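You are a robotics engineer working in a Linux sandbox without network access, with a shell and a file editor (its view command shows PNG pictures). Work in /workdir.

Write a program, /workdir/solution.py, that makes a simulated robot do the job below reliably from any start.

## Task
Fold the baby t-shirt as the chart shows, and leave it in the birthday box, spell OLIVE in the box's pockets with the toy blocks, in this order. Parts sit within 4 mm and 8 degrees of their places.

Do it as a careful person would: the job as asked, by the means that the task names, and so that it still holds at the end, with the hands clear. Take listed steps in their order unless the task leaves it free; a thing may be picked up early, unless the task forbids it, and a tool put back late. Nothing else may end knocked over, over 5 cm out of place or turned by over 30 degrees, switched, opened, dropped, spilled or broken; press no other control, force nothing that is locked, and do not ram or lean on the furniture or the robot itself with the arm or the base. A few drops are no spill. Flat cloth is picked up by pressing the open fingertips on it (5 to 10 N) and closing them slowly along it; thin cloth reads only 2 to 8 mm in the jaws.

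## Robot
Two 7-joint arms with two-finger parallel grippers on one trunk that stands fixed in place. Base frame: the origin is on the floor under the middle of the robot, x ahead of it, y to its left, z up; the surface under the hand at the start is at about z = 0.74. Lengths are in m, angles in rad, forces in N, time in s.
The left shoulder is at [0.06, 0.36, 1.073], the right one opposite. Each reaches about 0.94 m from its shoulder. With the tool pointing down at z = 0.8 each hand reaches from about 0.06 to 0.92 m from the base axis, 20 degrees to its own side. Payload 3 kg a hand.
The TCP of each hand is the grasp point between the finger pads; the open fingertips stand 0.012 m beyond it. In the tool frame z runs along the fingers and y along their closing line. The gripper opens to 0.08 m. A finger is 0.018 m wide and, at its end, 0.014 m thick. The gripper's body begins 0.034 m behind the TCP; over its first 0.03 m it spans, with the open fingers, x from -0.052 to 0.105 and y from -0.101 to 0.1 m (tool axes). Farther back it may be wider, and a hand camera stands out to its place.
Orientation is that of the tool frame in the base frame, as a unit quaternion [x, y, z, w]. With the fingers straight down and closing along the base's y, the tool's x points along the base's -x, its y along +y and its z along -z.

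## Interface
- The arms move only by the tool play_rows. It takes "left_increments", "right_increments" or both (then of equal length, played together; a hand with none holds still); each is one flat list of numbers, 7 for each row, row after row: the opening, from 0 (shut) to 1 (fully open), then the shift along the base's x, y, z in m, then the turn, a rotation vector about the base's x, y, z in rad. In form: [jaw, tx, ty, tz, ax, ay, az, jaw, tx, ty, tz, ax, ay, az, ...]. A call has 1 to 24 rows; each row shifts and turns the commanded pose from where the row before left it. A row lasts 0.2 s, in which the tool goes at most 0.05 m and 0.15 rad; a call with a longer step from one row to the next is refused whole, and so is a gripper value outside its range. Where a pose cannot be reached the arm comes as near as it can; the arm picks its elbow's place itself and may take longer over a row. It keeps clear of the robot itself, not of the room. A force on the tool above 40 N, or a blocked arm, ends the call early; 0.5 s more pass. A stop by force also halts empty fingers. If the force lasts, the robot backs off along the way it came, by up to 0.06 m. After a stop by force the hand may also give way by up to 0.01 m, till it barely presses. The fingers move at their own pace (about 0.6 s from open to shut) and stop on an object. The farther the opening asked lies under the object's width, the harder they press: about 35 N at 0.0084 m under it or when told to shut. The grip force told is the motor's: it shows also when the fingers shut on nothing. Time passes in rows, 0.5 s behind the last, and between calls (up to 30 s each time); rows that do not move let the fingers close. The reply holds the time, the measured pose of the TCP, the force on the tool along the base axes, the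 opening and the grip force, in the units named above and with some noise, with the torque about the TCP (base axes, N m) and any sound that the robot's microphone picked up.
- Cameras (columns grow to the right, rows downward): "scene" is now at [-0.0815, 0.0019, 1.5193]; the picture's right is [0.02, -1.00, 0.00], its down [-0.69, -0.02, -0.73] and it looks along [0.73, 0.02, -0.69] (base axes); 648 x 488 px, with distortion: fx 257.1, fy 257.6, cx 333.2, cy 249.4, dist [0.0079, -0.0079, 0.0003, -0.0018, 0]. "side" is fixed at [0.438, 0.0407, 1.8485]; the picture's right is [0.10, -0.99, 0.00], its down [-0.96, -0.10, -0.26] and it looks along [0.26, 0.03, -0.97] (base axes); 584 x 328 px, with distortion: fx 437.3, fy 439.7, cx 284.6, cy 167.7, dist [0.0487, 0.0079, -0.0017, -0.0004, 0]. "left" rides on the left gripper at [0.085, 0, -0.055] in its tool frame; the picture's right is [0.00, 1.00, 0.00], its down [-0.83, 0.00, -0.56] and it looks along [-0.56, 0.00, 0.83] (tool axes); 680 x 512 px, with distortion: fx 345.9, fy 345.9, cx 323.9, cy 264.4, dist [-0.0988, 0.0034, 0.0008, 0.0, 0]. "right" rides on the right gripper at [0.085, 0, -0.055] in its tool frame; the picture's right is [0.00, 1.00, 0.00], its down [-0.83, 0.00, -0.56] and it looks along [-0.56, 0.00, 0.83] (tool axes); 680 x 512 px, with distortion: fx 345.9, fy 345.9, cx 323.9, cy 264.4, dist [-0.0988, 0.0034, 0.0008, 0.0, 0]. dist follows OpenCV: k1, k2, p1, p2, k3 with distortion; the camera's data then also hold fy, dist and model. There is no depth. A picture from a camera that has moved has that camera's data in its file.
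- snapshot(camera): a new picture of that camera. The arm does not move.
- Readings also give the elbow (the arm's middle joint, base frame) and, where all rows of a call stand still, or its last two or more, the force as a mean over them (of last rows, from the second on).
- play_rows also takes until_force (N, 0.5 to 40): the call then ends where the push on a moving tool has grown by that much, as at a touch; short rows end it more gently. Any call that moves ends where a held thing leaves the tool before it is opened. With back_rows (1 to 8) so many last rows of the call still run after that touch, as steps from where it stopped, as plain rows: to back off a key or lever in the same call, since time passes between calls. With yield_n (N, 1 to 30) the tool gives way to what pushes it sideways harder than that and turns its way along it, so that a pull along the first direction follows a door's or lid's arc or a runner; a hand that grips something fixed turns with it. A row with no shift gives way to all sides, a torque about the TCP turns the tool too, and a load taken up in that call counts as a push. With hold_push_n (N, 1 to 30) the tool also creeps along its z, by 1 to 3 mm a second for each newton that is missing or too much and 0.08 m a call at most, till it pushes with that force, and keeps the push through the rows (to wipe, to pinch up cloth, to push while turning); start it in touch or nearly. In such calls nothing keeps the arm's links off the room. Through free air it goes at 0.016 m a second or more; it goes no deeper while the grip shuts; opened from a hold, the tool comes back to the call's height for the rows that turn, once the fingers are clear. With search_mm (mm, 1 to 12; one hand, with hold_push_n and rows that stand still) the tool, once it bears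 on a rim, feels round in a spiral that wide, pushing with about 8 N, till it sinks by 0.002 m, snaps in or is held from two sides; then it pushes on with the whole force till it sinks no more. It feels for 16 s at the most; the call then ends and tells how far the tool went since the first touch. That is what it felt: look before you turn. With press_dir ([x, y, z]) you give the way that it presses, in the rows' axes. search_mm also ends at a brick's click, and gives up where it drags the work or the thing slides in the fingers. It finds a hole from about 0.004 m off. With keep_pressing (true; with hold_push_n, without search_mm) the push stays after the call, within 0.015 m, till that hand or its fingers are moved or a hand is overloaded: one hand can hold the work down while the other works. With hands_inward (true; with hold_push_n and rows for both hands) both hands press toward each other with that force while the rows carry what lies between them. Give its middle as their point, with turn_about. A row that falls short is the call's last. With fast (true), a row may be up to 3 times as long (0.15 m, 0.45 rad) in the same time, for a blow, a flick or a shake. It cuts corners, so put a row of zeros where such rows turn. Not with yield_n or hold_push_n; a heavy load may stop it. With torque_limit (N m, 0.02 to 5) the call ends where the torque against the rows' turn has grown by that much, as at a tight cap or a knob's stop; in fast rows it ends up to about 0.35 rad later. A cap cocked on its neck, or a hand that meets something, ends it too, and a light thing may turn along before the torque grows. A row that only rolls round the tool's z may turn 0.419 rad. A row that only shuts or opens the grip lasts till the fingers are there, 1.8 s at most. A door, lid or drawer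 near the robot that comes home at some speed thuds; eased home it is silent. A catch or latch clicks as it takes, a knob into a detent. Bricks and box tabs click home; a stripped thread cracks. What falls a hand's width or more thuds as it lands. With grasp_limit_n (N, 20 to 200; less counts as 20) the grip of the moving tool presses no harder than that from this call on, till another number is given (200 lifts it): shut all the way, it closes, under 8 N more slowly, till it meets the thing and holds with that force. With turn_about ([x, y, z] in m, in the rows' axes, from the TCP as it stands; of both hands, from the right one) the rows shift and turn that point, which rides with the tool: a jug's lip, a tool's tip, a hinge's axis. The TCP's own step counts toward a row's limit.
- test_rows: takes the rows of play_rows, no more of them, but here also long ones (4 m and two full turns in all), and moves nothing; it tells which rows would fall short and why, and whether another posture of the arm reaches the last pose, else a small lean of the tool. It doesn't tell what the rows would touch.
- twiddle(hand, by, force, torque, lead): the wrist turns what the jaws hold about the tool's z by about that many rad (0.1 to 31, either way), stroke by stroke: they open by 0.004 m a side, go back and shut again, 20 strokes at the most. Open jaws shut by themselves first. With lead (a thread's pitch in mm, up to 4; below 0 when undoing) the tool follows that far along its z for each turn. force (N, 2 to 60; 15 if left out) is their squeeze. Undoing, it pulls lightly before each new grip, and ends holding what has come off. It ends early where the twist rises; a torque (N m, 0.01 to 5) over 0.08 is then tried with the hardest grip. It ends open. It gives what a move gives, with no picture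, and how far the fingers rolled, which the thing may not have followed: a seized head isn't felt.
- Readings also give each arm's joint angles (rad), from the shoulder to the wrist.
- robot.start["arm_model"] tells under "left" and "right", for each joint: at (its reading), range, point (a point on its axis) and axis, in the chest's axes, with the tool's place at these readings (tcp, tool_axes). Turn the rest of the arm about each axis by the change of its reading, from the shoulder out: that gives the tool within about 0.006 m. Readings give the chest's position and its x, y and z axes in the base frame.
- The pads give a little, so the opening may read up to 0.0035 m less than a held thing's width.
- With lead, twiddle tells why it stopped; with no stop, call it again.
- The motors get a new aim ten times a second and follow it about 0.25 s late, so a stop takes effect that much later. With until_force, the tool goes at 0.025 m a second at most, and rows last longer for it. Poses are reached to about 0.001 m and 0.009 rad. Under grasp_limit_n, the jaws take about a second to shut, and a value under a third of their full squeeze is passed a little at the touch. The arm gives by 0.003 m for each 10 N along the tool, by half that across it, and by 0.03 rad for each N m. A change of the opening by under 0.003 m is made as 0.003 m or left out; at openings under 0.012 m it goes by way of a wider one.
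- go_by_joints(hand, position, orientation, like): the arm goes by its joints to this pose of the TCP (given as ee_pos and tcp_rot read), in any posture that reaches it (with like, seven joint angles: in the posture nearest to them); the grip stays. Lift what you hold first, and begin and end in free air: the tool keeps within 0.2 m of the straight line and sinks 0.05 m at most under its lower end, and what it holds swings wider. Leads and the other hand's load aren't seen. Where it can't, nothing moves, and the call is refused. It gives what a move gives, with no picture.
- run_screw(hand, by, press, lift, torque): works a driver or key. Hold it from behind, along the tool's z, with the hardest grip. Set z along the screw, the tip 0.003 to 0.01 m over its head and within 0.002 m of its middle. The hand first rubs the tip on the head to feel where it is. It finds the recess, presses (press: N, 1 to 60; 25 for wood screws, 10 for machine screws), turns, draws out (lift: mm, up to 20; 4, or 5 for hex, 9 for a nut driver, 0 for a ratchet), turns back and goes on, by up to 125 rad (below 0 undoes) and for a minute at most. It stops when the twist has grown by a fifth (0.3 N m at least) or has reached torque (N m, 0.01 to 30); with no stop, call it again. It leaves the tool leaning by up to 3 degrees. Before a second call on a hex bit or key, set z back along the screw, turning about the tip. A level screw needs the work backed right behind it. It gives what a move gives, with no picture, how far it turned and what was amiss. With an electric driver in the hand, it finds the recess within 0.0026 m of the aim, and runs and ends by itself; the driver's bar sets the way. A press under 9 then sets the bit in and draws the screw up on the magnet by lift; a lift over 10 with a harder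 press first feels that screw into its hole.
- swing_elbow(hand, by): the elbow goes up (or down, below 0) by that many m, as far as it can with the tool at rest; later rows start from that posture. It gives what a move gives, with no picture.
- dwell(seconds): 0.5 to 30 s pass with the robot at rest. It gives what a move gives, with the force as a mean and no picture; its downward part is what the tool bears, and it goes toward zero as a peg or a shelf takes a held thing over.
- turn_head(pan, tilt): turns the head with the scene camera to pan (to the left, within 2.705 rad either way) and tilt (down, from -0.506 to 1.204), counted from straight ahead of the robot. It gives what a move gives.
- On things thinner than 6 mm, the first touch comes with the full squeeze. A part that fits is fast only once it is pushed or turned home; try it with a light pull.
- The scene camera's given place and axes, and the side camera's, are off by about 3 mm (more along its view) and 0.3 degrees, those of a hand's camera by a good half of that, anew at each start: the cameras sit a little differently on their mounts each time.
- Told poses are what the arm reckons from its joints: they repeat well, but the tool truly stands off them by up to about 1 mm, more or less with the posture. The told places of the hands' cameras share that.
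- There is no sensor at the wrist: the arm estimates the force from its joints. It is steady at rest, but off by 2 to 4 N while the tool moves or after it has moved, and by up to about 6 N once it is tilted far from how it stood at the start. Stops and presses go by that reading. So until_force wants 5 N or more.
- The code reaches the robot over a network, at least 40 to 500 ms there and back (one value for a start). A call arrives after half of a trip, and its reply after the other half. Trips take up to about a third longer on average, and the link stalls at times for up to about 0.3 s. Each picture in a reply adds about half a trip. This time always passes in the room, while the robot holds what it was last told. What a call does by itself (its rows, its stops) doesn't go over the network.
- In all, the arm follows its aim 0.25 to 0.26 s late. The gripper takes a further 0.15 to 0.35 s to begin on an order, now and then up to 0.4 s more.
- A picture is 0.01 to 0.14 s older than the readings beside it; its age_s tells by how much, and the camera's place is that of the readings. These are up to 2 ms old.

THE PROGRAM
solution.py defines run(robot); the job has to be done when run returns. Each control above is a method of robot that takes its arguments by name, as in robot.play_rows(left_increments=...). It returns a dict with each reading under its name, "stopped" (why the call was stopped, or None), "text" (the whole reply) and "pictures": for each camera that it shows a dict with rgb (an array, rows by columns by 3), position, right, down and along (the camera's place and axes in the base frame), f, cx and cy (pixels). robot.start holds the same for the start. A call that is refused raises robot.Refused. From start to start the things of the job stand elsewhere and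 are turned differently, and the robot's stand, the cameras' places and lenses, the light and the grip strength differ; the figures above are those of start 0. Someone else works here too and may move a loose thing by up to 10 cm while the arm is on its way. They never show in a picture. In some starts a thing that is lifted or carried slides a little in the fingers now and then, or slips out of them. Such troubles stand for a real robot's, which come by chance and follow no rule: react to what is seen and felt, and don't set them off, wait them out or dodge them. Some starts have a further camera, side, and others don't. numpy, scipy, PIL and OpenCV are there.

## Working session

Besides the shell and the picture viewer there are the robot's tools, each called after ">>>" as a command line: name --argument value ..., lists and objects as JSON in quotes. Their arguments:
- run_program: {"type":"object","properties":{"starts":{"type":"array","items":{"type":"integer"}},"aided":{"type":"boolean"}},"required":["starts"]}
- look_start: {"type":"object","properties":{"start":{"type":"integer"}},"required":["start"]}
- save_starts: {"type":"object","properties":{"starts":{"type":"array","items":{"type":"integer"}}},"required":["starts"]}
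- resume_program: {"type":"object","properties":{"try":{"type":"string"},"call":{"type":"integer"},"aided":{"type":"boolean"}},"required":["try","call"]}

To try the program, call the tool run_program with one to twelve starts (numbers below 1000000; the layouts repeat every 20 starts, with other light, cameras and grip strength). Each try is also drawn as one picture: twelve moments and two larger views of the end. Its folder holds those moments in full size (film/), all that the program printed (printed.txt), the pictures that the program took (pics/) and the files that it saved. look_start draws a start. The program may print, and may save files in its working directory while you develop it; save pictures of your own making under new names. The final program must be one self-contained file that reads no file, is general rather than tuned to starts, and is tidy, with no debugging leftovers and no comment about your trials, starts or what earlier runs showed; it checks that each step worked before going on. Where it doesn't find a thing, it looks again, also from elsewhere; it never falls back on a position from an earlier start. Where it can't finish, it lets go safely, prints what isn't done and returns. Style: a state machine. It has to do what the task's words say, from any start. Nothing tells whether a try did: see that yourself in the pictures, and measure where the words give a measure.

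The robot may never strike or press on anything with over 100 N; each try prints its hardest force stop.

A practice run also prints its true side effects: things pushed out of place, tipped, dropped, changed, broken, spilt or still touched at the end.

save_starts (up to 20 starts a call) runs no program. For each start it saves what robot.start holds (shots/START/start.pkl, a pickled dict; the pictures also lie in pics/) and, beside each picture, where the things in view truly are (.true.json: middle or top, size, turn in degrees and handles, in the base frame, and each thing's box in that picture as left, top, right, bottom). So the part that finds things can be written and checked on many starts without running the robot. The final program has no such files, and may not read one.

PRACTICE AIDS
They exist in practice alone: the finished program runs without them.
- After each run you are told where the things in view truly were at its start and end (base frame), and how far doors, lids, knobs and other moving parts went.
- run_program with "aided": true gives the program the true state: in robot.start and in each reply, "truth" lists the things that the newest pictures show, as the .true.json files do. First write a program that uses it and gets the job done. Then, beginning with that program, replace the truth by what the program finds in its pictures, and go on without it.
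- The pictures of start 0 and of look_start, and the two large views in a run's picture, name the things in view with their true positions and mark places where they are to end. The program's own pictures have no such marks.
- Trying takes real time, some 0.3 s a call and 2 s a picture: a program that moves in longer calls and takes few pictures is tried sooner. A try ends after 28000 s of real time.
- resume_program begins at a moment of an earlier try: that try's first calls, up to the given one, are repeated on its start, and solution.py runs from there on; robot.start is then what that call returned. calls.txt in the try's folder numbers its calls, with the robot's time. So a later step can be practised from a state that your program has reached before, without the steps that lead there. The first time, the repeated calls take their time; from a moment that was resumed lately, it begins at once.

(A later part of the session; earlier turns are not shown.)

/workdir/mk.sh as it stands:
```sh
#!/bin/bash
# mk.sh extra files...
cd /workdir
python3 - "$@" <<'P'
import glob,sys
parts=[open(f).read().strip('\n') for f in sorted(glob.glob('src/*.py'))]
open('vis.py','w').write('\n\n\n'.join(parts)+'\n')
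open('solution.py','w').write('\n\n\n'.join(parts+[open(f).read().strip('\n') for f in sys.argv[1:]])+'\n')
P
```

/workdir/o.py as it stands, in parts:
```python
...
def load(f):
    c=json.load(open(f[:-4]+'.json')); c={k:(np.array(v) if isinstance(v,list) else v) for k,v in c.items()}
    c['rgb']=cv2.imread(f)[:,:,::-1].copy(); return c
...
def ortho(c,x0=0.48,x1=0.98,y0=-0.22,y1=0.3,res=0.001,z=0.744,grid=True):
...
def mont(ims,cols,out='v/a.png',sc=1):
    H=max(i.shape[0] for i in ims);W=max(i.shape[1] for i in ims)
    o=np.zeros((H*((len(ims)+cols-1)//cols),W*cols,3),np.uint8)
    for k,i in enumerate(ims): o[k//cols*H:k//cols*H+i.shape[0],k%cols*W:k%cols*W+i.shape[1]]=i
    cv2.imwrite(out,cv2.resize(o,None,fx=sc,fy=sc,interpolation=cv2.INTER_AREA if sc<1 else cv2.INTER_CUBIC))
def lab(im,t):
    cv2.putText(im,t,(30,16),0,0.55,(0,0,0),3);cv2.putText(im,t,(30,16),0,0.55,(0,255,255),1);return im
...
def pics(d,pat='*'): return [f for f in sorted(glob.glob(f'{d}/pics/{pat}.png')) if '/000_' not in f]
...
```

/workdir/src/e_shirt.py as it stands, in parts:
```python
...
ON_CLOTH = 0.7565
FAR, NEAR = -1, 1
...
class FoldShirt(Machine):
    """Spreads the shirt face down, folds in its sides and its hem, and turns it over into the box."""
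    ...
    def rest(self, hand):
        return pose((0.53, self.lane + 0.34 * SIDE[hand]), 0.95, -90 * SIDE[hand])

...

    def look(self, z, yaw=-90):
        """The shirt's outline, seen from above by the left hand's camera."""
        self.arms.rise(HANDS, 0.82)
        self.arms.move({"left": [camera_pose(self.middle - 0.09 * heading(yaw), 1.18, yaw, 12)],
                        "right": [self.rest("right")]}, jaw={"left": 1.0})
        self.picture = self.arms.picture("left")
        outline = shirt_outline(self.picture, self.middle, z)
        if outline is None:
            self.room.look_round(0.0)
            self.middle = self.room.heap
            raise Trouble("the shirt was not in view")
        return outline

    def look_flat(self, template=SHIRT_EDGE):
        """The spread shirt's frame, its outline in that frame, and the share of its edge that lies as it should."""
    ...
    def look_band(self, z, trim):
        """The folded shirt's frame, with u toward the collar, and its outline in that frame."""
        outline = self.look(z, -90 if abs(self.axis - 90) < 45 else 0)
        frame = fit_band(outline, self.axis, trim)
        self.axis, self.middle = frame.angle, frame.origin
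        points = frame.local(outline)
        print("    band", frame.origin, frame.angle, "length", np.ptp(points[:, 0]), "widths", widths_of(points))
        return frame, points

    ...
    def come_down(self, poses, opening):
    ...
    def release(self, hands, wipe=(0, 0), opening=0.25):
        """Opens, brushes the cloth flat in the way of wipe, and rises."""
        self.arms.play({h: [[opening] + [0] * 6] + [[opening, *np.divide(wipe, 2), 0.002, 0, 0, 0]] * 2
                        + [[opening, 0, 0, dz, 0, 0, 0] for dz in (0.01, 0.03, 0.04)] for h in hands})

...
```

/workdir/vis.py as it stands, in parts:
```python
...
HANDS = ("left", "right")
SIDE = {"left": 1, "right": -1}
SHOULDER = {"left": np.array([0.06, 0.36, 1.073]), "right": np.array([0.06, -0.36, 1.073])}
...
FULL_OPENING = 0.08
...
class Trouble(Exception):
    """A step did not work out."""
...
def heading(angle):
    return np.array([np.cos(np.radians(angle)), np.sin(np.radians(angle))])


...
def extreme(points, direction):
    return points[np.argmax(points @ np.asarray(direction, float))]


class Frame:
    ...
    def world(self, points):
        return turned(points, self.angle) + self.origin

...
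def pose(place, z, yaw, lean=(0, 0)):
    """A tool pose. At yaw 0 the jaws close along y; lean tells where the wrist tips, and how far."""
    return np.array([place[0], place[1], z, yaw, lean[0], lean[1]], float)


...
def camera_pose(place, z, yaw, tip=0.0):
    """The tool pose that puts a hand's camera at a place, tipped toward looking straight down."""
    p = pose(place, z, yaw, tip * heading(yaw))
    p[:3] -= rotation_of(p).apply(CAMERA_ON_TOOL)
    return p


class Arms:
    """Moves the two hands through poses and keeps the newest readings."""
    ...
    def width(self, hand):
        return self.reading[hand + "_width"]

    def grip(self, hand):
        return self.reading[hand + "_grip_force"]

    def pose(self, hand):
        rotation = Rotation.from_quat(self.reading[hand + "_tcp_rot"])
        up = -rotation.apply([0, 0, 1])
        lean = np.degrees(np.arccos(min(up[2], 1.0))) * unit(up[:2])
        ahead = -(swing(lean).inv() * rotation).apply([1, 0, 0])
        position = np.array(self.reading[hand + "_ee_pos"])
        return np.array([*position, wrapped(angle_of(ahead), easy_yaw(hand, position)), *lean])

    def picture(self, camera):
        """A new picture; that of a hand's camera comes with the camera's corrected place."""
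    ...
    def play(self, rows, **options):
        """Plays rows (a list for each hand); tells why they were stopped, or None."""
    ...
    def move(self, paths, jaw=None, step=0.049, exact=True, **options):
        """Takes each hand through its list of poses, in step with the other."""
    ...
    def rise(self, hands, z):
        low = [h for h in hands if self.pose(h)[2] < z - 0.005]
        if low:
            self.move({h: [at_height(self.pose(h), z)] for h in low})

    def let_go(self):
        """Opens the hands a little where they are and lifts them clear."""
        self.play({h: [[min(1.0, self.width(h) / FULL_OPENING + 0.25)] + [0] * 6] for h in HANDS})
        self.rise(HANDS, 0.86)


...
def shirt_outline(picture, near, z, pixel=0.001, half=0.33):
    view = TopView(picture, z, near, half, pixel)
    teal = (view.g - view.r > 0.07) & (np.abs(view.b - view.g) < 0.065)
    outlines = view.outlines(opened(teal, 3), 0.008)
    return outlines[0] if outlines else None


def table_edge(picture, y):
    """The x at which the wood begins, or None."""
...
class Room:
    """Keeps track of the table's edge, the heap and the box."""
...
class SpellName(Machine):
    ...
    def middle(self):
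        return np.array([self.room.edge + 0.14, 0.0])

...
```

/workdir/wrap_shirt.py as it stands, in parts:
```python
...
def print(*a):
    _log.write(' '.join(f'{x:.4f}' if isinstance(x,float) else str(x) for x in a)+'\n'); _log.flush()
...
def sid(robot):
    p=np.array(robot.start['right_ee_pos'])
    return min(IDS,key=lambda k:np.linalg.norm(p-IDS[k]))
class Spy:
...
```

```bash
cd /workdir && python3 - <<'E'
import o,cv2,numpy as np
ims=[]
c=o.load('runs/018_start4/pics/002_left.png'); im=o.ortho(c,x0=0.66,x1=0.91,y0=-0.03,y1=0.22,res=0.0004,z=0.748)
def en(im):
    g=im.astype(np.float32); return np.clip((g-g.mean())*2.2+140,0,255).astype(np.uint8)
for p in [[0.739,0.002],[0.781,0.033],[0.884,0.055],[0.702,0.171]]: cv2.circle(im,(int((0.22-p[1])/0.0004),int((0.91-p[0])/0.0004)),4,(0,255,255),1)
ims.append(en(im))
for k,f in ((0,'012'),(2,'012'),(3,'012'),(4,'009'),(8,'014')):
    c=o.load(f'runs/018_start{k}/pics/{f}_left.png'); ims.append(o.lab(en(o.ortho(c,x0=0.6,x1=0.85,y0=-0.15,y1=0.1,res=0.0004,z=0.748)),str(k)))
o.mont(ims,3)
E
```

```text
Traceback (most recent call last):
  File "<stdin>", line 9, in <module>
  File "/workdir/o.py", line 3, in load
    c=json.load(open(f[:-4]+'.json')); c={k:(np.array(v) if isinstance(v,list) else v) for k,v in c.items()}
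                ~~~~^^^^^^^^^^^^^^^^
FileNotFoundError: [Errno 2] No such file or directory: 'runs/018_start4/pics/009_left.json'
```

View /workdir/v/a.png

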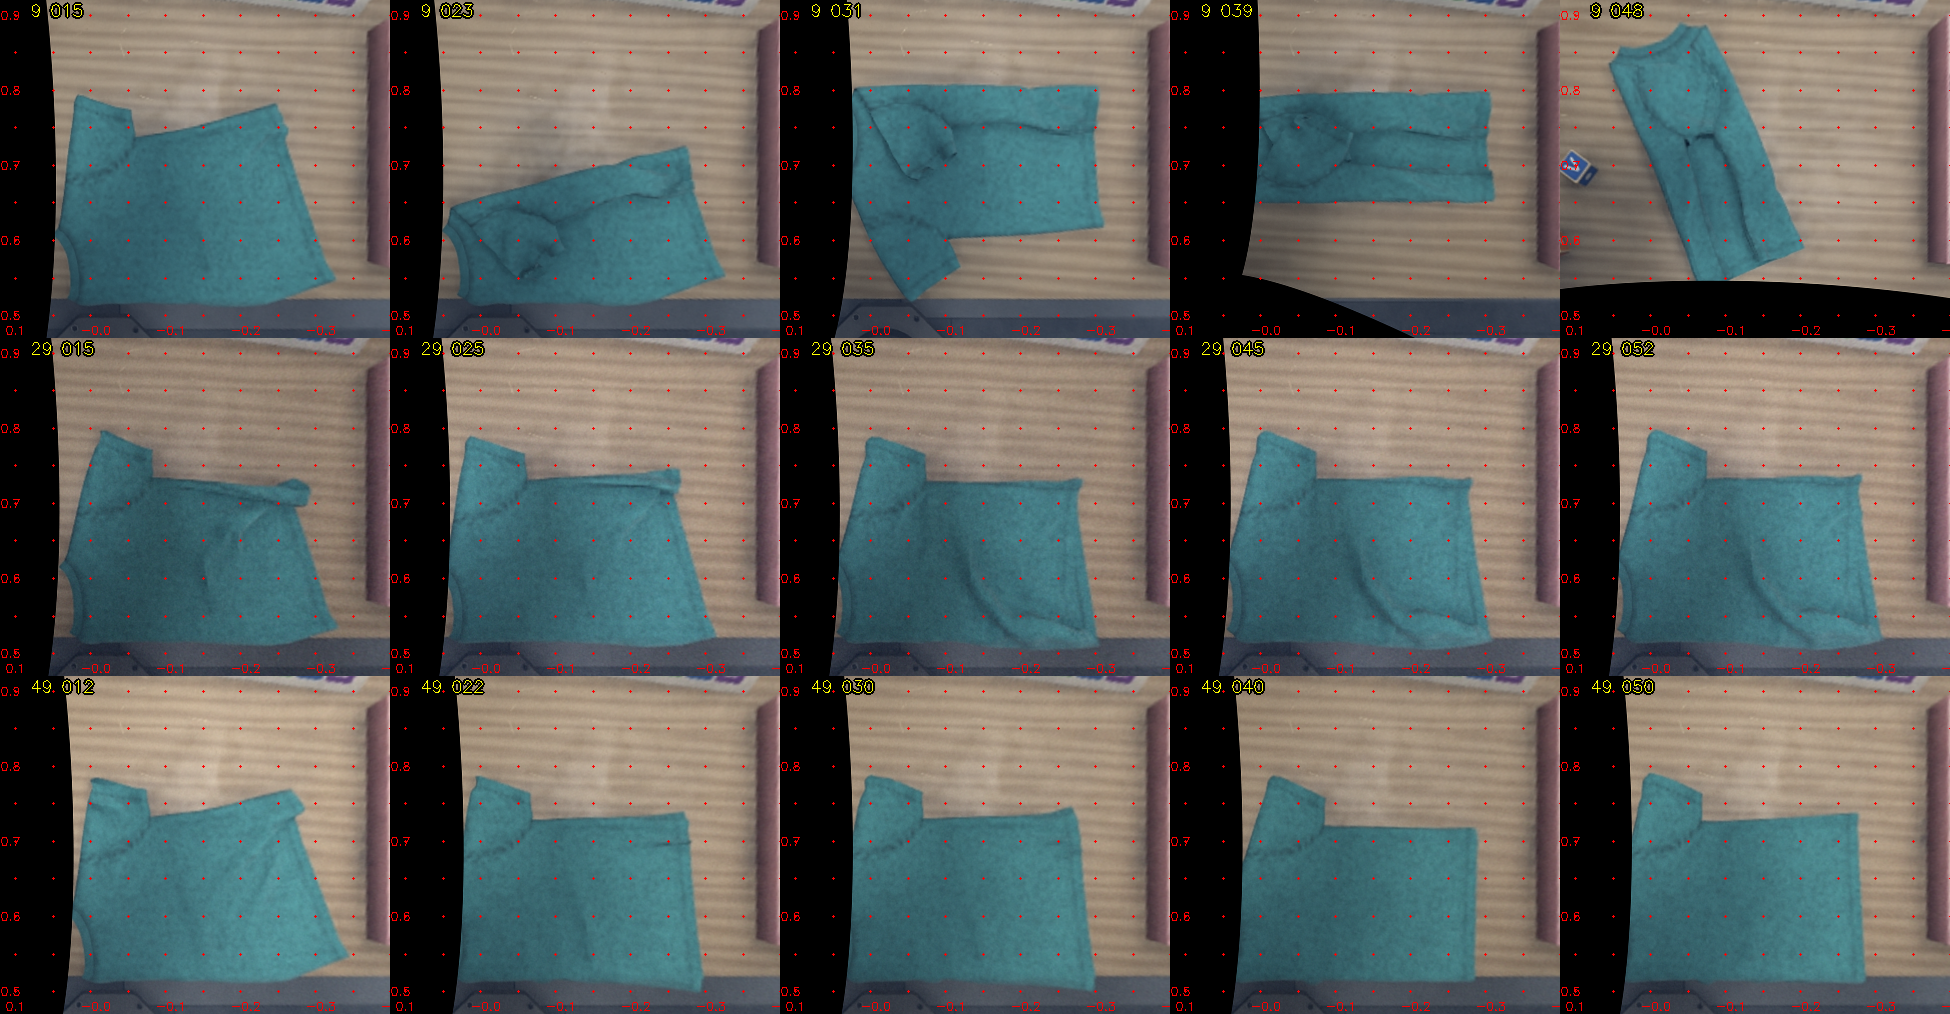

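```bash
cd /workdir && python3 - <<'E'
import o,cv2,numpy as np
ims=[]
def en(im):
    g=im[...,1].astype(np.float32); m=(im[...,1].astype(int)-im[...,2]>25); mu=np.median(g[m]); r=np.clip((g/mu-1)*420+150,0,255).astype(np.uint8)
    return np.where(m[...,None],np.dstack([r,r,r]),im)
c=o.load('runs/018_start4/pics/002_left.png'); im=en(o.ortho(c,x0=0.66,x1=0.91,y0=-0.03,y1=0.22,res=0.0005,z=0.748))
for p in [[0.739,0.002],[0.781,0.033],[0.884,0.055],[0.702,0.171]]: cv2.circle(im,(int((0.22-p[1])/0.0005),int((0.91-p[0])/0.0005)),4,(0,0,255),1)
ims.append(im)
for k in (0,2,3,4,8):
    c=o.load(o.pics(f'runs/018_start{k}','*left')[1]); ims.append(o.lab(en(o.ortho(c,x0=0.6,x1=0.85,y0=-0.15,y1=0.1,res=0.0005,z=0.748)),str(k)))
o.mont(ims,3)
E
```

```text
(no output)
```

View /workdir/v/a.png

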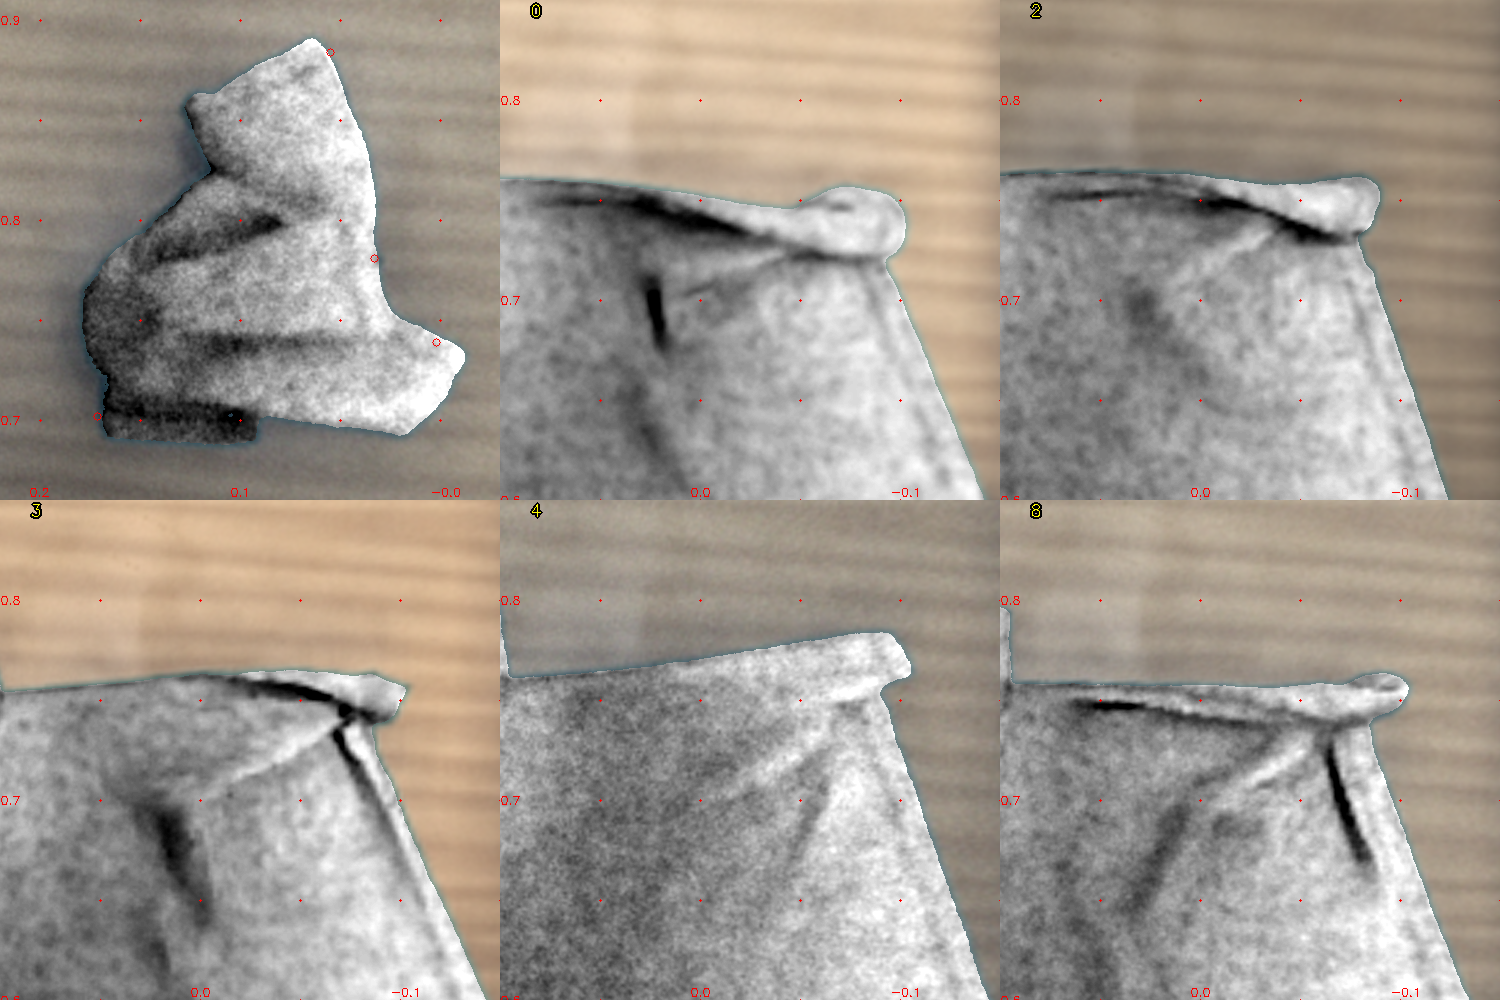

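```bash
cd /workdir && python3 - <<'E'
s=open('src/e_shirt.py').read()
a=s.index("    def look(self, z, yaw=-90):"); b=s.index("        outline = shirt_outline(self.picture")
s=s[:a]+'''    def look(self, z):
        """The shirt's outline, seen from above by the camera of the nearer hand."""
        hand, other = HANDS if self.middle[1] > -0.04 else HANDS[::-1]
        yaw = -90 * SIDE[hand] if abs(self.axis - 90) < 45 else 0
        self.arms.rise(HANDS, 0.82)
        self.arms.move({hand: [camera_pose(self.middle - 0.09 * heading(yaw), 1.18, yaw, 12)],
                        other: [self.rest(other)]}, jaw={hand: 1.0})
        self.picture = self.arms.picture(hand)
'''+s[b:]
s=s.replace("outline = self.look(z, -90 if abs(self.axis - 90) < 45 else 0)","outline = self.look(z)")
open('src/e_shirt.py','w').write(s)
E
cat > exp022.py <<'E'
# heap grip: (dx,dy,yaw,opening); respread: (style, apart,d,e,out)
A=(0.27,0.07,0.06,0.32); B=(0.27,0.05,0.04,0.32); C=(0.285,0.07,0.06,0.32); D=(0.28,0.05,0.04,0.32); E_=(0.255,0.07,0.06,0.32); F=(0.27,0.04,0.06,0.32); G=(0.27,0.07,0.035,0.32)
V={0:((0.002,0.007,90,0.22),[('x',A),('x',B),('x',C),('x',D),('x',E_)]),
   1:((0.002,0.007,45,0.25),[('d',A),('d',B),('d',C),('d',D),('d',E_)]),
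   2:((0.006,0.017,90,0.3),[('y',A),('y',B),('y',C),('y',D),('y',E_)]),
   3:((0.000,0.008,20,0.25),[('h',A),('h',B),('h',C),('h',D),('h',E_)]),
   4:((0.006,0.012,60,0.25),[('s',A),('s',F),('s',G),('s',D),('s',C)]),
   5:((-0.006,0.010,90,0.25),[('d',B),('d',F),('x',G),('x',F),('x',C)]),
   6:((0.006,0.017,90,0.3),[('d',A),('d',G),('h',G),('h',F),('h',A)]),
   8:((0.000,0.005,90,0.2),[('y',B),('y',F),('y',G),('s',A),('s',B)]),
   10:((0.006,0.017,90,0.3),[('s',A),('s',A),('s',A),('h',B),('h',A)]),
   11:((0.006,0.017,90,0.3),[('h',A),('h',A),('x',D),('x',B),('x',A)]),
   12:((-0.012,0.014,130,0.25),[('x',C),('x',C),('x',B),('d',C),('d',A)]),
   9:((0.004,0.008,70,0.22),[('d',A),('d',D),('x',B),('h',C),('h',B)])}
def lay_out(self,sleeve,hem,yaw,opening,yaw2,apart,d,e,out):
    poses={"left":pose(sleeve,ON_CLOTH,-90,(0,10)),"right":pose(hem,ON_CLOTH,yaw,-(10 if abs(sleeve[1]-hem[1])<0.2 else 0)*heading(yaw))}
    self.come_down(poses,0.3 if 0 else opening)
    self.arms.play({'left':[[0.3]+[0]*6,[0]*7],'right':[[opening]+[0]*6,[0]*7]},hold_push_n=4)
    weak=[h for h in poses if self.arms.grip(h)<12]
    if weak: self.arms.play({h:[[0,0,0,0.003,0,0,0],[self.arms.width(h)/FULL_OPENING+0.08]+[0]*6,[0]*7] for h in weak})
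    print("    pinch",{h:(self.arms.pose(h),self.arms.width(h),self.arms.grip(h)) for h in poses})
    if any(self.arms.width(h)<0.0008 for h in poses): raise Trouble("a pinch missed the cloth")
    edge,(sx,sy,_)=self.room.edge,SHOULDER["left"]
    out=min(out,sx+np.sqrt(0.8**2-(sy-self.lane-apart/2)**2)-edge)
    ways={"left":[(0.04,1.06+d),(-0.07,1.03+d),(-0.07,0.8+d),(d-0.05,0.785),(out-0.025,0.775),(out,0.762)],
          "right":[(0.04,1.06),(-0.07,1.03),(-0.07,0.8),(-0.05,0.785),(out-e-0.025,0.775),(out-e,0.762)]}
    Y={'left':-90,'right':yaw2}
    paths={h:[pose((edge+x,self.lane+apart/2*SIDE[h]),z,Y[h]) for x,z in ways[h]] for h in HANDS}
    lifted={"left":pose((edge+0.14,sleeve[1]+0.013),0.9,-90),"right":pose((edge+0.14,min(hem[1],sleeve[1]-0.22)),0.9,yaw2)}
    self.arms.move({h:[lifted[h]]+paths[h][:2] for h in HANDS})
    self.arms.move({h:paths[h][2:] for h in HANDS},exact=False)
    self.release(HANDS)
    self.middle,self.axis=np.array([edge+0.15,self.lane]),96.0
def run(robot):
    k=sid(robot); t0=time.time(); print('exp',k,V[k])
    try:
        arms=Arms(Spy(robot)); room=Room(arms); job=FoldShirt(arms,room)
        (dx,dy,yaw,op),R=V[k]
        for n in range(3):
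            outline=job.look(0.748); room.edge=table_edge(job.picture,job.middle[1]) or room.edge
            print('round heap',V[k][0],room.edge)
            try:
                lay_out(job,extreme(outline,(-1,1))+(0.003,-0.011),extreme(outline,(0.3,-1))+(dx,dy+0.004*n),yaw,op,max(yaw,60) if yaw<100 else 100,0.28,0.07,0.06,0.28); break
            except Trouble as t: print(t); arms.let_go()
        for style,par in R:
            frame,points,share=job.look_flat()
            print('round',style,par)
            tip=extreme(points,(-1,0.7*FAR))
            hem,yaw,op={'x':(tip+(0.008,0.006),90,0.3),'s':(tip+(0.005,0.002),90,0.2),'d':(extreme(points,(-1,FAR))+(0.004,0.004),45,0.25),
                        'y':(extreme(points,(-1,0.5*FAR))+(0.006,0.008),0,0.25),'h':(tip+(0.008,0.016),90,0.3)}[style]
            try: lay_out(job,*frame.world([extreme(points,(0.5,FAR))+(-0.012,0.007),hem]),yaw,op,yaw,*par)
            except Trouble as t: print(t); arms.let_go()
        job.look_flat()
    except Exception: print(traceback.format_exc())
    print('real',time.time()-t0)
E
./mk.sh wrap_shirt.py exp022.py; sed -e 's/if not v\[.spread.\]: return real(pic,(0.77,0.1),0.748)+(0,l-0.045)/if W.n==1: return real(o.load("runs\/002_start0\/pics\/007_left.png"),(0.77,0.1),0.748)+(0,l-0.045)/' fake4.py > fake5.py; python3 fake5.py "[1,2,9,12]"; grep -v "pinch {\|flat" log.txt | cut -c1-150 | head -50
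```

```text
exp 1 ((0.002, 0.007, 45, 0.25), [('d', (0.27, 0.07, 0.06, 0.32)), ('d', (0.27, 0.05, 0.04, 0.32)), ('d', (0.285, 0.07, 0.06, 0.32)), ('d', (0.28, 0.0
round heap (0.002, 0.007, 45, 0.25) 0.5180
round d (0.27, 0.07, 0.06, 0.32)
round d (0.27, 0.05, 0.04, 0.32)
round d (0.285, 0.07, 0.06, 0.32)
round d (0.28, 0.05, 0.04, 0.32)
round d (0.255, 0.07, 0.06, 0.32)
real 0.6560
exp 2 ((0.006, 0.017, 90, 0.3), [('y', (0.27, 0.07, 0.06, 0.32)), ('y', (0.27, 0.05, 0.04, 0.32)), ('y', (0.285, 0.07, 0.06, 0.32)), ('y', (0.28, 0.05
round heap (0.006, 0.017, 90, 0.3) 0.5180
round y (0.27, 0.07, 0.06, 0.32)
round y (0.27, 0.05, 0.04, 0.32)
round y (0.285, 0.07, 0.06, 0.32)
round y (0.28, 0.05, 0.04, 0.32)
round y (0.255, 0.07, 0.06, 0.32)
real 0.6108
exp 9 ((0.004, 0.008, 70, 0.22), [('d', (0.27, 0.07, 0.06, 0.32)), ('d', (0.28, 0.05, 0.04, 0.32)), ('x', (0.27, 0.05, 0.04, 0.32)), ('h', (0.285, 0.0
round heap (0.004, 0.008, 70, 0.22) 0.5940
round d (0.27, 0.07, 0.06, 0.32)
round d (0.28, 0.05, 0.04, 0.32)
round x (0.27, 0.05, 0.04, 0.32)
round h (0.285, 0.07, 0.06, 0.32)
round h (0.27, 0.05, 0.04, 0.32)
real 0.5917
exp 12 ((-0.012, 0.014, 130, 0.25), [('x', (0.285, 0.07, 0.06, 0.32)), ('x', (0.285, 0.07, 0.06, 0.32)), ('x', (0.27, 0.05, 0.04, 0.32)), ('d', (0.285
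round heap (-0.012, 0.014, 130, 0.25) 0.5180
round x (0.285, 0.07, 0.06, 0.32)
round x (0.285, 0.07, 0.06, 0.32)
round x (0.27, 0.05, 0.04, 0.32)
round d (0.285, 0.07, 0.06, 0.32)
round d (0.27, 0.07, 0.06, 0.32)
real 0.6130
```

>>> run_program --starts '[0,1,2,3,4,5,6,8,9,10,11,12]' --aided true

```text
start 0: the program ran to its end; ended at 148 s after 46 calls; force stops 0; side effects: none; picture: runs/022_start0/film.png
truly, at the start (base frame, m): birthday box top [0.69, -0.3, 0.744], turned -90.0 degrees; baby t-shirt middle [0.769, 0.098, 0.761], its own corners (two of the hem, then the upper outer ends) [[0.739, 0.003, 0.742], [0.78, 0.033, 0.762], [0.884, 0.055, 0.743], [0.702, 0.172, 0.741]], the middle of its top edge [0.86, 0.1, 0.748], 27% lying open; red toy block middle [0.803, 0.412, 0.756], turned -82.0 degrees; orange toy block middle [0.664, 0.36, 0.756], turned -122.0 degrees; green toy block middle [0.767, 0.355, 0.756], turned -94.0 degrees; blue toy block middle [0.732, 0.478, 0.756], turned -71.0 degrees; purple toy block middle [0.638, 0.447, 0.756], turned -115.0 degrees; birthday box middle [0.725, -0.3, 0.757], turned -90.0 degrees; folding chart middle [1.048, -0.005, 0.873], turned -86.0 degrees
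truly, at the end (base frame, m): birthday box top [0.69, -0.3, 0.744], turned -90.0 degrees; baby t-shirt middle [0.657, 0.079, 0.741], its own corners (two of the hem, then the upper outer ends) [[0.781, -0.094, 0.742], [0.541, -0.093, 0.75], [0.503, 0.127, 0.678], [0.843, 0.186, 0.754]], the middle of its top edge [0.642, 0.225, 0.742], 93% lying open; red toy block middle [0.803, 0.412, 0.756], turned -82.0 degrees; orange toy block middle [0.664, 0.36, 0.756], turned -122.0 degrees; green toy block middle [0.767, 0.355, 0.756], turned -94.0 degrees; blue toy block middle [0.732, 0.478, 0.756], turned -71.0 degrees; purple toy block middle [0.638, 0.447, 0.756], turned -115.0 degrees; birthday box middle [0.725, -0.3, 0.757], turned -90.0 degrees

start 1: the program ran to its end; ended at 174 s after 47 calls; force stops 0; side effects: none; picture: runs/022_start1/film.png
truly, at the start (base frame, m): birthday box top [0.69, -0.3, 0.744], turned -90.0 degrees; baby t-shirt middle [0.769, 0.097, 0.761], its own corners (two of the hem, then the upper outer ends) [[0.739, 0.002, 0.742], [0.781, 0.033, 0.762], [0.884, 0.055, 0.743], [0.702, 0.171, 0.741]], the middle of its top edge [0.86, 0.099, 0.748], 27% lying open; red toy block middle [0.809, 0.44, 0.756], turned -116.0 degrees; orange toy block middle [0.739, 0.314, 0.756], turned -159.0 degrees; green toy block middle [0.874, 0.474, 0.756], turned -92.0 degrees; blue toy block middle [0.812, 0.368, 0.756], turned -36.0 degrees; purple toy block middle [0.615, 0.444, 0.756], turned -104.0 degrees; birthday box middle [0.725, -0.3, 0.757], turned -90.0 degrees
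truly, at the end (base frame, m): birthday box top [0.69, -0.3, 0.744], turned -90.0 degrees; baby t-shirt middle [0.653, 0.076, 0.74], its own corners (two of the hem, then the upper outer ends) [[0.779, -0.085, 0.754], [0.558, -0.11, 0.754], [0.501, 0.129, 0.666], [0.839, 0.179, 0.744]], the middle of its top edge [0.631, 0.226, 0.742], 92% lying open; red toy block middle [0.809, 0.44, 0.756], turned -116.0 degrees; orange toy block middle [0.739, 0.314, 0.756], turned -159.0 degrees; green toy block middle [0.874, 0.474, 0.756], turned -92.0 degrees; blue toy block middle [0.812, 0.368, 0.756], turned -36.0 degrees; purple toy block middle [0.615, 0.444, 0.756], turned -104.0 degrees; birthday box middle [0.725, -0.3, 0.757], turned -90.0 degrees

start 2: the program ran to its end; ended at 147 s after 45 calls; force stops 0; side effects: none; picture: runs/022_start2/film.png
truly, at the start (base frame, m): birthday box top [0.69, -0.3, 0.744], turned -90.0 degrees; baby t-shirt middle [0.769, 0.097, 0.761], its own corners (two of the hem, then the upper outer ends) [[0.739, 0.002, 0.742], [0.781, 0.033, 0.762], [0.884, 0.055, 0.743], [0.702, 0.171, 0.741]], the middle of its top edge [0.86, 0.099, 0.748], 27% lying open; red toy block middle [0.852, 0.311, 0.756], turned -55.0 degrees; orange toy block middle [0.735, 0.345, 0.756], turned -96.0 degrees; green toy block middle [0.903, 0.421, 0.756], turned -66.0 degrees; blue toy block middle [0.823, 0.408, 0.756], turned -44.0 degrees; purple toy block middle [0.628, 0.421, 0.756], turned -77.0 degrees; birthday box middle [0.725, -0.3, 0.757], turned -90.0 degrees
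truly, at the end (base frame, m): birthday box top [0.69, -0.3, 0.744], turned -90.0 degrees; baby t-shirt middle [0.684, 0.081, 0.743], its own corners (two of the hem, then the upper outer ends) [[0.803, -0.082, 0.745], [0.606, -0.102, 0.752], [0.497, 0.139, 0.702], [0.878, 0.191, 0.742]], the middle of its top edge [0.666, 0.233, 0.742], 95% lying open; red toy block middle [0.852, 0.311, 0.756], turned -55.0 degrees; orange toy block middle [0.735, 0.345, 0.756], turned -96.0 degrees; green toy block middle [0.903, 0.421, 0.756], turned -66.0 degrees; blue toy block middle [0.823, 0.408, 0.756], turned -44.0 degrees; purple toy block middle [0.628, 0.421, 0.756], turned -77.0 degrees; birthday box middle [0.725, -0.3, 0.757], turned -90.0 degrees

start 3: the program ran to its end; ended at 136 s after 44 calls; force stops 0; side effects: none; picture: runs/022_start3/film.png
truly, at the start (base frame, m): birthday box top [0.69, -0.3, 0.744], turned -90.0 degrees; baby t-shirt middle [0.769, 0.097, 0.761], its own corners (two of the hem, then the upper outer ends) [[0.739, 0.002, 0.742], [0.781, 0.033, 0.762], [0.884, 0.055, 0.743], [0.702, 0.171, 0.741]], the middle of its top edge [0.86, 0.099, 0.748], 27% lying open; red toy block middle [0.702, 0.294, 0.756], turned -90.0 degrees; orange toy block middle [0.568, 0.457, 0.756], turned -143.0 degrees; green toy block middle [0.865, 0.318, 0.756], turned -85.0 degrees; blue toy block middle [0.753, 0.294, 0.756], turned -72.0 degrees; purple toy block middle [0.754, 0.365, 0.756], turned -99.0 degrees
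truly, at the end (base frame, m): birthday box top [0.69, -0.3, 0.744], turned -90.0 degrees; baby t-shirt middle [0.658, 0.076, 0.744], its own corners (two of the hem, then the upper outer ends) [[0.721, -0.068, 0.742], [0.603, -0.051, 0.742], [0.502, 0.057, 0.692], [0.835, 0.192, 0.749]], the middle of its top edge [0.623, 0.202, 0.743], 78% lying open; red toy block middle [0.702, 0.294, 0.756], turned -90.0 degrees; orange toy block middle [0.568, 0.457, 0.756], turned -143.0 degrees; green toy block middle [0.865, 0.318, 0.756], turned -85.0 degrees; blue toy block middle [0.753, 0.294, 0.756], turned -72.0 degrees; purple toy block middle [0.754, 0.365, 0.756], turned -99.0 degrees; birthday box middle [0.725, -0.3, 0.757], turned -90.0 degrees

start 4: the program ran to its end; ended at 107 s after 41 calls; force stops 0; side effects: none; picture: runs/022_start4/film.png
truly, at the start (base frame, m): birthday box top [0.69, -0.3, 0.744], turned -90.0 degrees; baby t-shirt middle [0.769, 0.097, 0.761], its own corners (two of the hem, then the upper outer ends) [[0.739, 0.002, 0.742], [0.781, 0.033, 0.762], [0.884, 0.055, 0.743], [0.702, 0.171, 0.741]], the middle of its top edge [0.86, 0.099, 0.748], 27% lying open; red toy block middle [0.719, 0.331, 0.756], turned -79.0 degrees; orange toy block middle [0.581, 0.294, 0.756], turned -93.0 degrees; green toy block middle [0.908, 0.329, 0.756], turned -85.0 degrees; blue toy block middle [0.604, 0.453, 0.756], turned -32.0 degrees; purple toy block middle [0.747, 0.459, 0.756], turned -68.0 degrees; birthday box middle [0.725, -0.3, 0.757], turned -90.0 degrees
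truly, at the end (base frame, m): birthday box top [0.69, -0.3, 0.744], turned -90.0 degrees; baby t-shirt middle [0.664, 0.073, 0.742], its own corners (two of the hem, then the upper outer ends) [[0.772, -0.097, 0.746], [0.544, -0.091, 0.742], [0.499, 0.13, 0.683], [0.844, 0.174, 0.745]], the middle of its top edge [0.649, 0.225, 0.742], 92% lying open; red toy block middle [0.719, 0.331, 0.756], turned -79.0 degrees; orange toy block middle [0.581, 0.294, 0.756], turned -93.0 degrees; green toy block middle [0.908, 0.329, 0.756], turned -85.0 degrees; blue toy block middle [0.604, 0.453, 0.756], turned -32.0 degrees; purple toy block middle [0.747, 0.459, 0.756], turned -68.0 degrees; birthday box middle [0.725, -0.3, 0.757], turned -90.0 degrees

start 5: the program ran to its end; ended at 105 s after 41 calls; force stops 0; side effects: wj tee on the floor; picture: runs/022_start5/film.png
truly, at the start (base frame, m): birthday box top [0.69, -0.3, 0.744], turned -90.0 degrees; baby t-shirt middle [0.769, 0.098, 0.761], its own corners (two of the hem, then the upper outer ends) [[0.739, 0.003, 0.742], [0.78, 0.033, 0.762], [0.884, 0.055, 0.743], [0.702, 0.172, 0.741]], the middle of its top edge [0.86, 0.1, 0.748], 27% lying open; red toy block middle [0.926, 0.3, 0.756], turned -120.0 degrees; orange toy block middle [0.6, 0.441, 0.756], turned -102.0 degrees; green toy block middle [0.824, 0.295, 0.756], turned -95.0 degrees; blue toy block middle [0.643, 0.323, 0.756], turned -51.0 degrees; purple toy block middle [0.757, 0.379, 0.756], turned -141.0 degrees; birthday box middle [0.725, -0.3, 0.757], turned -90.0 degrees
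truly, at the end (base frame, m): birthday box top [0.69, -0.3, 0.744], turned -90.0 degrees; baby t-shirt middle [0.455, -0.061, 0.015], its own corners (two of the hem, then the upper outer ends) [[0.431, -0.266, 0.002], [0.473, -0.138, 0.002], [0.538, 0.097, 0.003], [0.386, -0.026, 0.001]], the middle of its top edge [0.379, 0.021, 0.012], 43% lying open; red toy block middle [0.926, 0.3, 0.756], turned -120.0 degrees; orange toy block middle [0.6, 0.441, 0.756], turned -102.0 degrees; green toy block middle [0.824, 0.295, 0.756], turned -95.0 degrees; blue toy block middle [0.643, 0.323, 0.756], turned -51.0 degrees; purple toy block middle [0.757, 0.379, 0.756], turned -141.0 degrees

start 6: the program ran to its end; ended at 136 s after 44 calls; force stops 0; side effects: none; picture: runs/022_start6/film.png
truly, at the start (base frame, m): birthday box top [0.69, -0.3, 0.744], turned -90.0 degrees; baby t-shirt middle [0.769, 0.098, 0.761], its own corners (two of the hem, then the upper outer ends) [[0.739, 0.003, 0.742], [0.78, 0.033, 0.762], [0.884, 0.055, 0.743], [0.702, 0.172, 0.741]], the middle of its top edge [0.86, 0.1, 0.748], 27% lying open; red toy block middle [0.762, 0.28, 0.756], turned -82.0 degrees; orange toy block middle [0.587, 0.352, 0.756], turned -96.0 degrees; green toy block middle [0.85, 0.3, 0.756], turned -49.0 degrees; blue toy block middle [0.7, 0.328, 0.756], turned -46.0 degrees; purple toy block middle [0.751, 0.391, 0.756], turned -112.0 degrees; birthday box middle [0.725, -0.3, 0.757], turned -90.0 degrees
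truly, at the end (base frame, m): birthday box top [0.69, -0.3, 0.744], turned -90.0 degrees; baby t-shirt middle [0.661, 0.082, 0.743], its own corners (two of the hem, then the upper outer ends) [[0.755, -0.077, 0.742], [0.575, -0.065, 0.743], [0.498, 0.087, 0.688], [0.842, 0.204, 0.745]], the middle of its top edge [0.631, 0.216, 0.742], 86% lying open; red toy block middle [0.762, 0.28, 0.756], turned -82.0 degrees; orange toy block middle [0.587, 0.352, 0.756], turned -96.0 degrees; green toy block middle [0.85, 0.3, 0.756], turned -49.0 degrees; blue toy block middle [0.7, 0.328, 0.756], turned -46.0 degrees; purple toy block middle [0.751, 0.391, 0.756], turned -112.0 degrees; birthday box middle [0.725, -0.3, 0.757], turned -90.0 degrees

start 8: the program ran to its end; ended at 130 s after 48 calls; force stops 0; side effects: none; picture: runs/022_start8/film.png
truly, at the start (base frame, m): birthday box top [0.69, -0.3, 0.744], turned -90.0 degrees; baby t-shirt middle [0.769, 0.097, 0.761], its own corners (two of the hem, then the upper outer ends) [[0.739, 0.002, 0.742], [0.781, 0.033, 0.762], [0.884, 0.055, 0.743], [0.702, 0.171, 0.741]], the middle of its top edge [0.86, 0.099, 0.748], 27% lying open; red toy block middle [0.715, 0.296, 0.756], turned -51.0 degrees; orange toy block middle [0.708, 0.357, 0.756], turned -93.0 degrees; green toy block middle [0.867, 0.342, 0.756], turned -102.0 degrees; blue toy block middle [0.857, 0.442, 0.756], turned -43.0 degrees; purple toy block middle [0.79, 0.461, 0.756], turned -96.0 degrees; birthday box middle [0.725, -0.3, 0.757], turned -90.0 degrees
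truly, at the end (base frame, m): birthday box top [0.69, -0.3, 0.744], turned -90.0 degrees; baby t-shirt middle [0.67, 0.056, 0.741], its own corners (two of the hem, then the upper outer ends) [[0.832, -0.086, 0.742], [0.586, -0.142, 0.751], [0.502, 0.082, 0.682], [0.842, 0.189, 0.741]], the middle of its top edge [0.632, 0.203, 0.742], 94% lying open; red toy block middle [0.715, 0.296, 0.756], turned -51.0 degrees; orange toy block middle [0.708, 0.357, 0.756], turned -93.0 degrees; green toy block middle [0.867, 0.342, 0.756], turned -102.0 degrees; blue toy block middle [0.857, 0.442, 0.756], turned -43.0 degrees; purple toy block middle [0.79, 0.461, 0.756], turned -96.0 degrees; birthday box middle [0.725, -0.3, 0.757], turned -90.0 degrees

start 9: the program ran to its end; ended at 114 s after 43 calls; force stops 0; side effects: none; picture: runs/022_start9/film.png
truly, at the start (base frame, m): birthday box top [0.69, -0.5, 0.744], turned -90.0 degrees; baby t-shirt middle [0.769, -0.103, 0.761], its own corners (two of the hem, then the upper outer ends) [[0.739, -0.198, 0.742], [0.78, -0.167, 0.762], [0.884, -0.145, 0.743], [0.702, -0.029, 0.741]], the middle of its top edge [0.86, -0.101, 0.748], 27% lying open; red toy block middle [0.75, 0.15, 0.756], turned -89.0 degrees; orange toy block middle [0.593, 0.129, 0.756], turned -155.0 degrees; green toy block middle [0.827, 0.268, 0.756], turned -83.0 degrees; blue toy block middle [0.693, 0.092, 0.756], turned -37.0 degrees; purple toy block middle [0.675, 0.244, 0.756], turned -118.0 degrees
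truly, at the end (base frame, m): birthday box top [0.69, -0.5, 0.744], turned -90.0 degrees; baby t-shirt middle [0.62, -0.123, 0.737], its own corners (two of the hem, then the upper outer ends) [[0.731, -0.26, 0.749], [0.587, -0.317, 0.749], [0.496, -0.122, 0.627], [0.78, 0.027, 0.741]], the middle of its top edge [0.563, 0.018, 0.742], 83% lying open; red toy block middle [0.75, 0.15, 0.756], turned -89.0 degrees; orange toy block middle [0.593, 0.129, 0.756], turned -155.0 degrees; green toy block middle [0.827, 0.268, 0.756], turned -83.0 degrees; blue toy block middle [0.693, 0.092, 0.756], turned -37.0 degrees; purple toy block middle [0.675, 0.244, 0.756], turned -118.0 degrees; folding chart middle [1.014, -0.157, 0.873], turned -97.0 degrees

start 10: the program ran to its end; ended at 125 s after 43 calls; force stops 0; side effects: none; picture: runs/022_start10/film.png
truly, at the start (base frame, m): birthday box top [0.69, -0.3, 0.744], turned -90.0 degrees; baby t-shirt middle [0.769, 0.098, 0.761], its own corners (two of the hem, then the upper outer ends) [[0.739, 0.003, 0.742], [0.78, 0.033, 0.762], [0.884, 0.055, 0.743], [0.702, 0.172, 0.741]], the middle of its top edge [0.86, 0.1, 0.748], 27% lying open; red toy block middle [0.785, 0.329, 0.756], turned -59.0 degrees; orange toy block middle [0.661, 0.353, 0.756], turned -101.0 degrees; green toy block middle [0.944, 0.369, 0.756], turned -50.0 degrees; blue toy block middle [0.599, 0.433, 0.756], turned -4.0 degrees; purple toy block middle [0.725, 0.413, 0.756], turned -114.0 degrees
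truly, at the end (base frame, m): birthday box top [0.69, -0.3, 0.744], turned -90.0 degrees; baby t-shirt middle [0.699, 0.106, 0.744], its own corners (two of the hem, then the upper outer ends) [[0.786, -0.1, 0.746], [0.541, -0.037, 0.751], [0.533, 0.236, 0.746], [0.77, 0.183, 0.749]], the middle of its top edge [0.752, 0.251, 0.742], 91% lying open; red toy block middle [0.785, 0.329, 0.756], turned -59.0 degrees; orange toy block middle [0.661, 0.353, 0.756], turned -101.0 degrees; green toy block middle [0.944, 0.369, 0.756], turned -50.0 degrees; blue toy block middle [0.599, 0.433, 0.756], turned -4.0 degrees; purple toy block middle [0.725, 0.413, 0.756], turned -114.0 degrees; birthday box middle [0.725, -0.3, 0.757], turned -90.0 degrees

start 11: the program ran to its end; ended at 153 s after 46 calls; force stops 0; side effects: none; picture: runs/022_start11/film.png
truly, at the start (base frame, m): birthday box top [0.69, -0.3, 0.744], turned -90.0 degrees; baby t-shirt middle [0.769, 0.097, 0.761], its own corners (two of the hem, then the upper outer ends) [[0.739, 0.002, 0.742], [0.781, 0.033, 0.762], [0.884, 0.055, 0.743], [0.702, 0.171, 0.741]], the middle of its top edge [0.86, 0.099, 0.748], 27% lying open; red toy block middle [0.737, 0.351, 0.756], turned -97.0 degrees; orange toy block middle [0.587, 0.418, 0.756], turned -150.0 degrees; green toy block middle [0.819, 0.34, 0.756], turned -93.0 degrees; blue toy block middle [0.851, 0.45, 0.756], turned -69.0 degrees; purple toy block middle [0.686, 0.291, 0.756], turned -140.0 degrees; birthday box middle [0.725, -0.3, 0.757], turned -90.0 degrees
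truly, at the end (base frame, m): birthday box top [0.69, -0.3, 0.744], turned -90.0 degrees; baby t-shirt middle [0.659, 0.082, 0.741], its own corners (two of the hem, then the upper outer ends) [[0.786, -0.094, 0.742], [0.537, -0.091, 0.748], [0.503, 0.14, 0.679], [0.846, 0.177, 0.745]], the middle of its top edge [0.645, 0.23, 0.742], 94% lying open; red toy block middle [0.737, 0.351, 0.756], turned -97.0 degrees; orange toy block middle [0.587, 0.418, 0.756], turned -150.0 degrees; green toy block middle [0.819, 0.34, 0.756], turned -93.0 degrees; blue toy block middle [0.851, 0.45, 0.756], turned -69.0 degrees; purple toy block middle [0.686, 0.291, 0.756], turned -140.0 degrees; birthday box middle [0.725, -0.3, 0.757], turned -90.0 degrees

start 12: the program ran to its end; ended at 122 s after 44 calls; force stops 0; side effects: none; picture: runs/022_start12/film.png
truly, at the start (base frame, m): birthday box top [0.69, -0.3, 0.744], turned -90.0 degrees; baby t-shirt middle [0.769, 0.097, 0.761], its own corners (two of the hem, then the upper outer ends) [[0.739, 0.002, 0.742], [0.781, 0.033, 0.762], [0.884, 0.055, 0.743], [0.702, 0.171, 0.741]], the middle of its top edge [0.86, 0.099, 0.748], 27% lying open; red toy block middle [0.807, 0.37, 0.756], turned -69.0 degrees; orange toy block middle [0.592, 0.398, 0.756], turned -114.0 degrees; green toy block middle [0.919, 0.441, 0.756], turned -86.0 degrees; blue toy block middle [0.714, 0.345, 0.756], turned -47.0 degrees; purple toy block middle [0.803, 0.288, 0.756], turned -76.0 degrees; birthday box middle [0.725, -0.3, 0.757], turned -90.0 degrees
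truly, at the end (base frame, m): birthday box top [0.69, -0.3, 0.744], turned -90.0 degrees; baby t-shirt middle [0.678, 0.055, 0.742], its own corners (two of the hem, then the upper outer ends) [[0.796, -0.114, 0.747], [0.554, -0.118, 0.75], [0.5, 0.126, 0.701], [0.876, 0.155, 0.742]], the middle of its top edge [0.669, 0.208, 0.742], 97% lying open; red toy block middle [0.807, 0.37, 0.756], turned -69.0 degrees; orange toy block middle [0.592, 0.398, 0.756], turned -114.0 degrees; green toy block middle [0.919, 0.441, 0.756], turned -86.0 degrees; blue toy block middle [0.714, 0.345, 0.756], turned -47.0 degrees; purple toy block middle [0.803, 0.288, 0.756], turned -76.0 degrees; birthday box middle [0.725, -0.3, 0.757], turned -90.0 degrees
```

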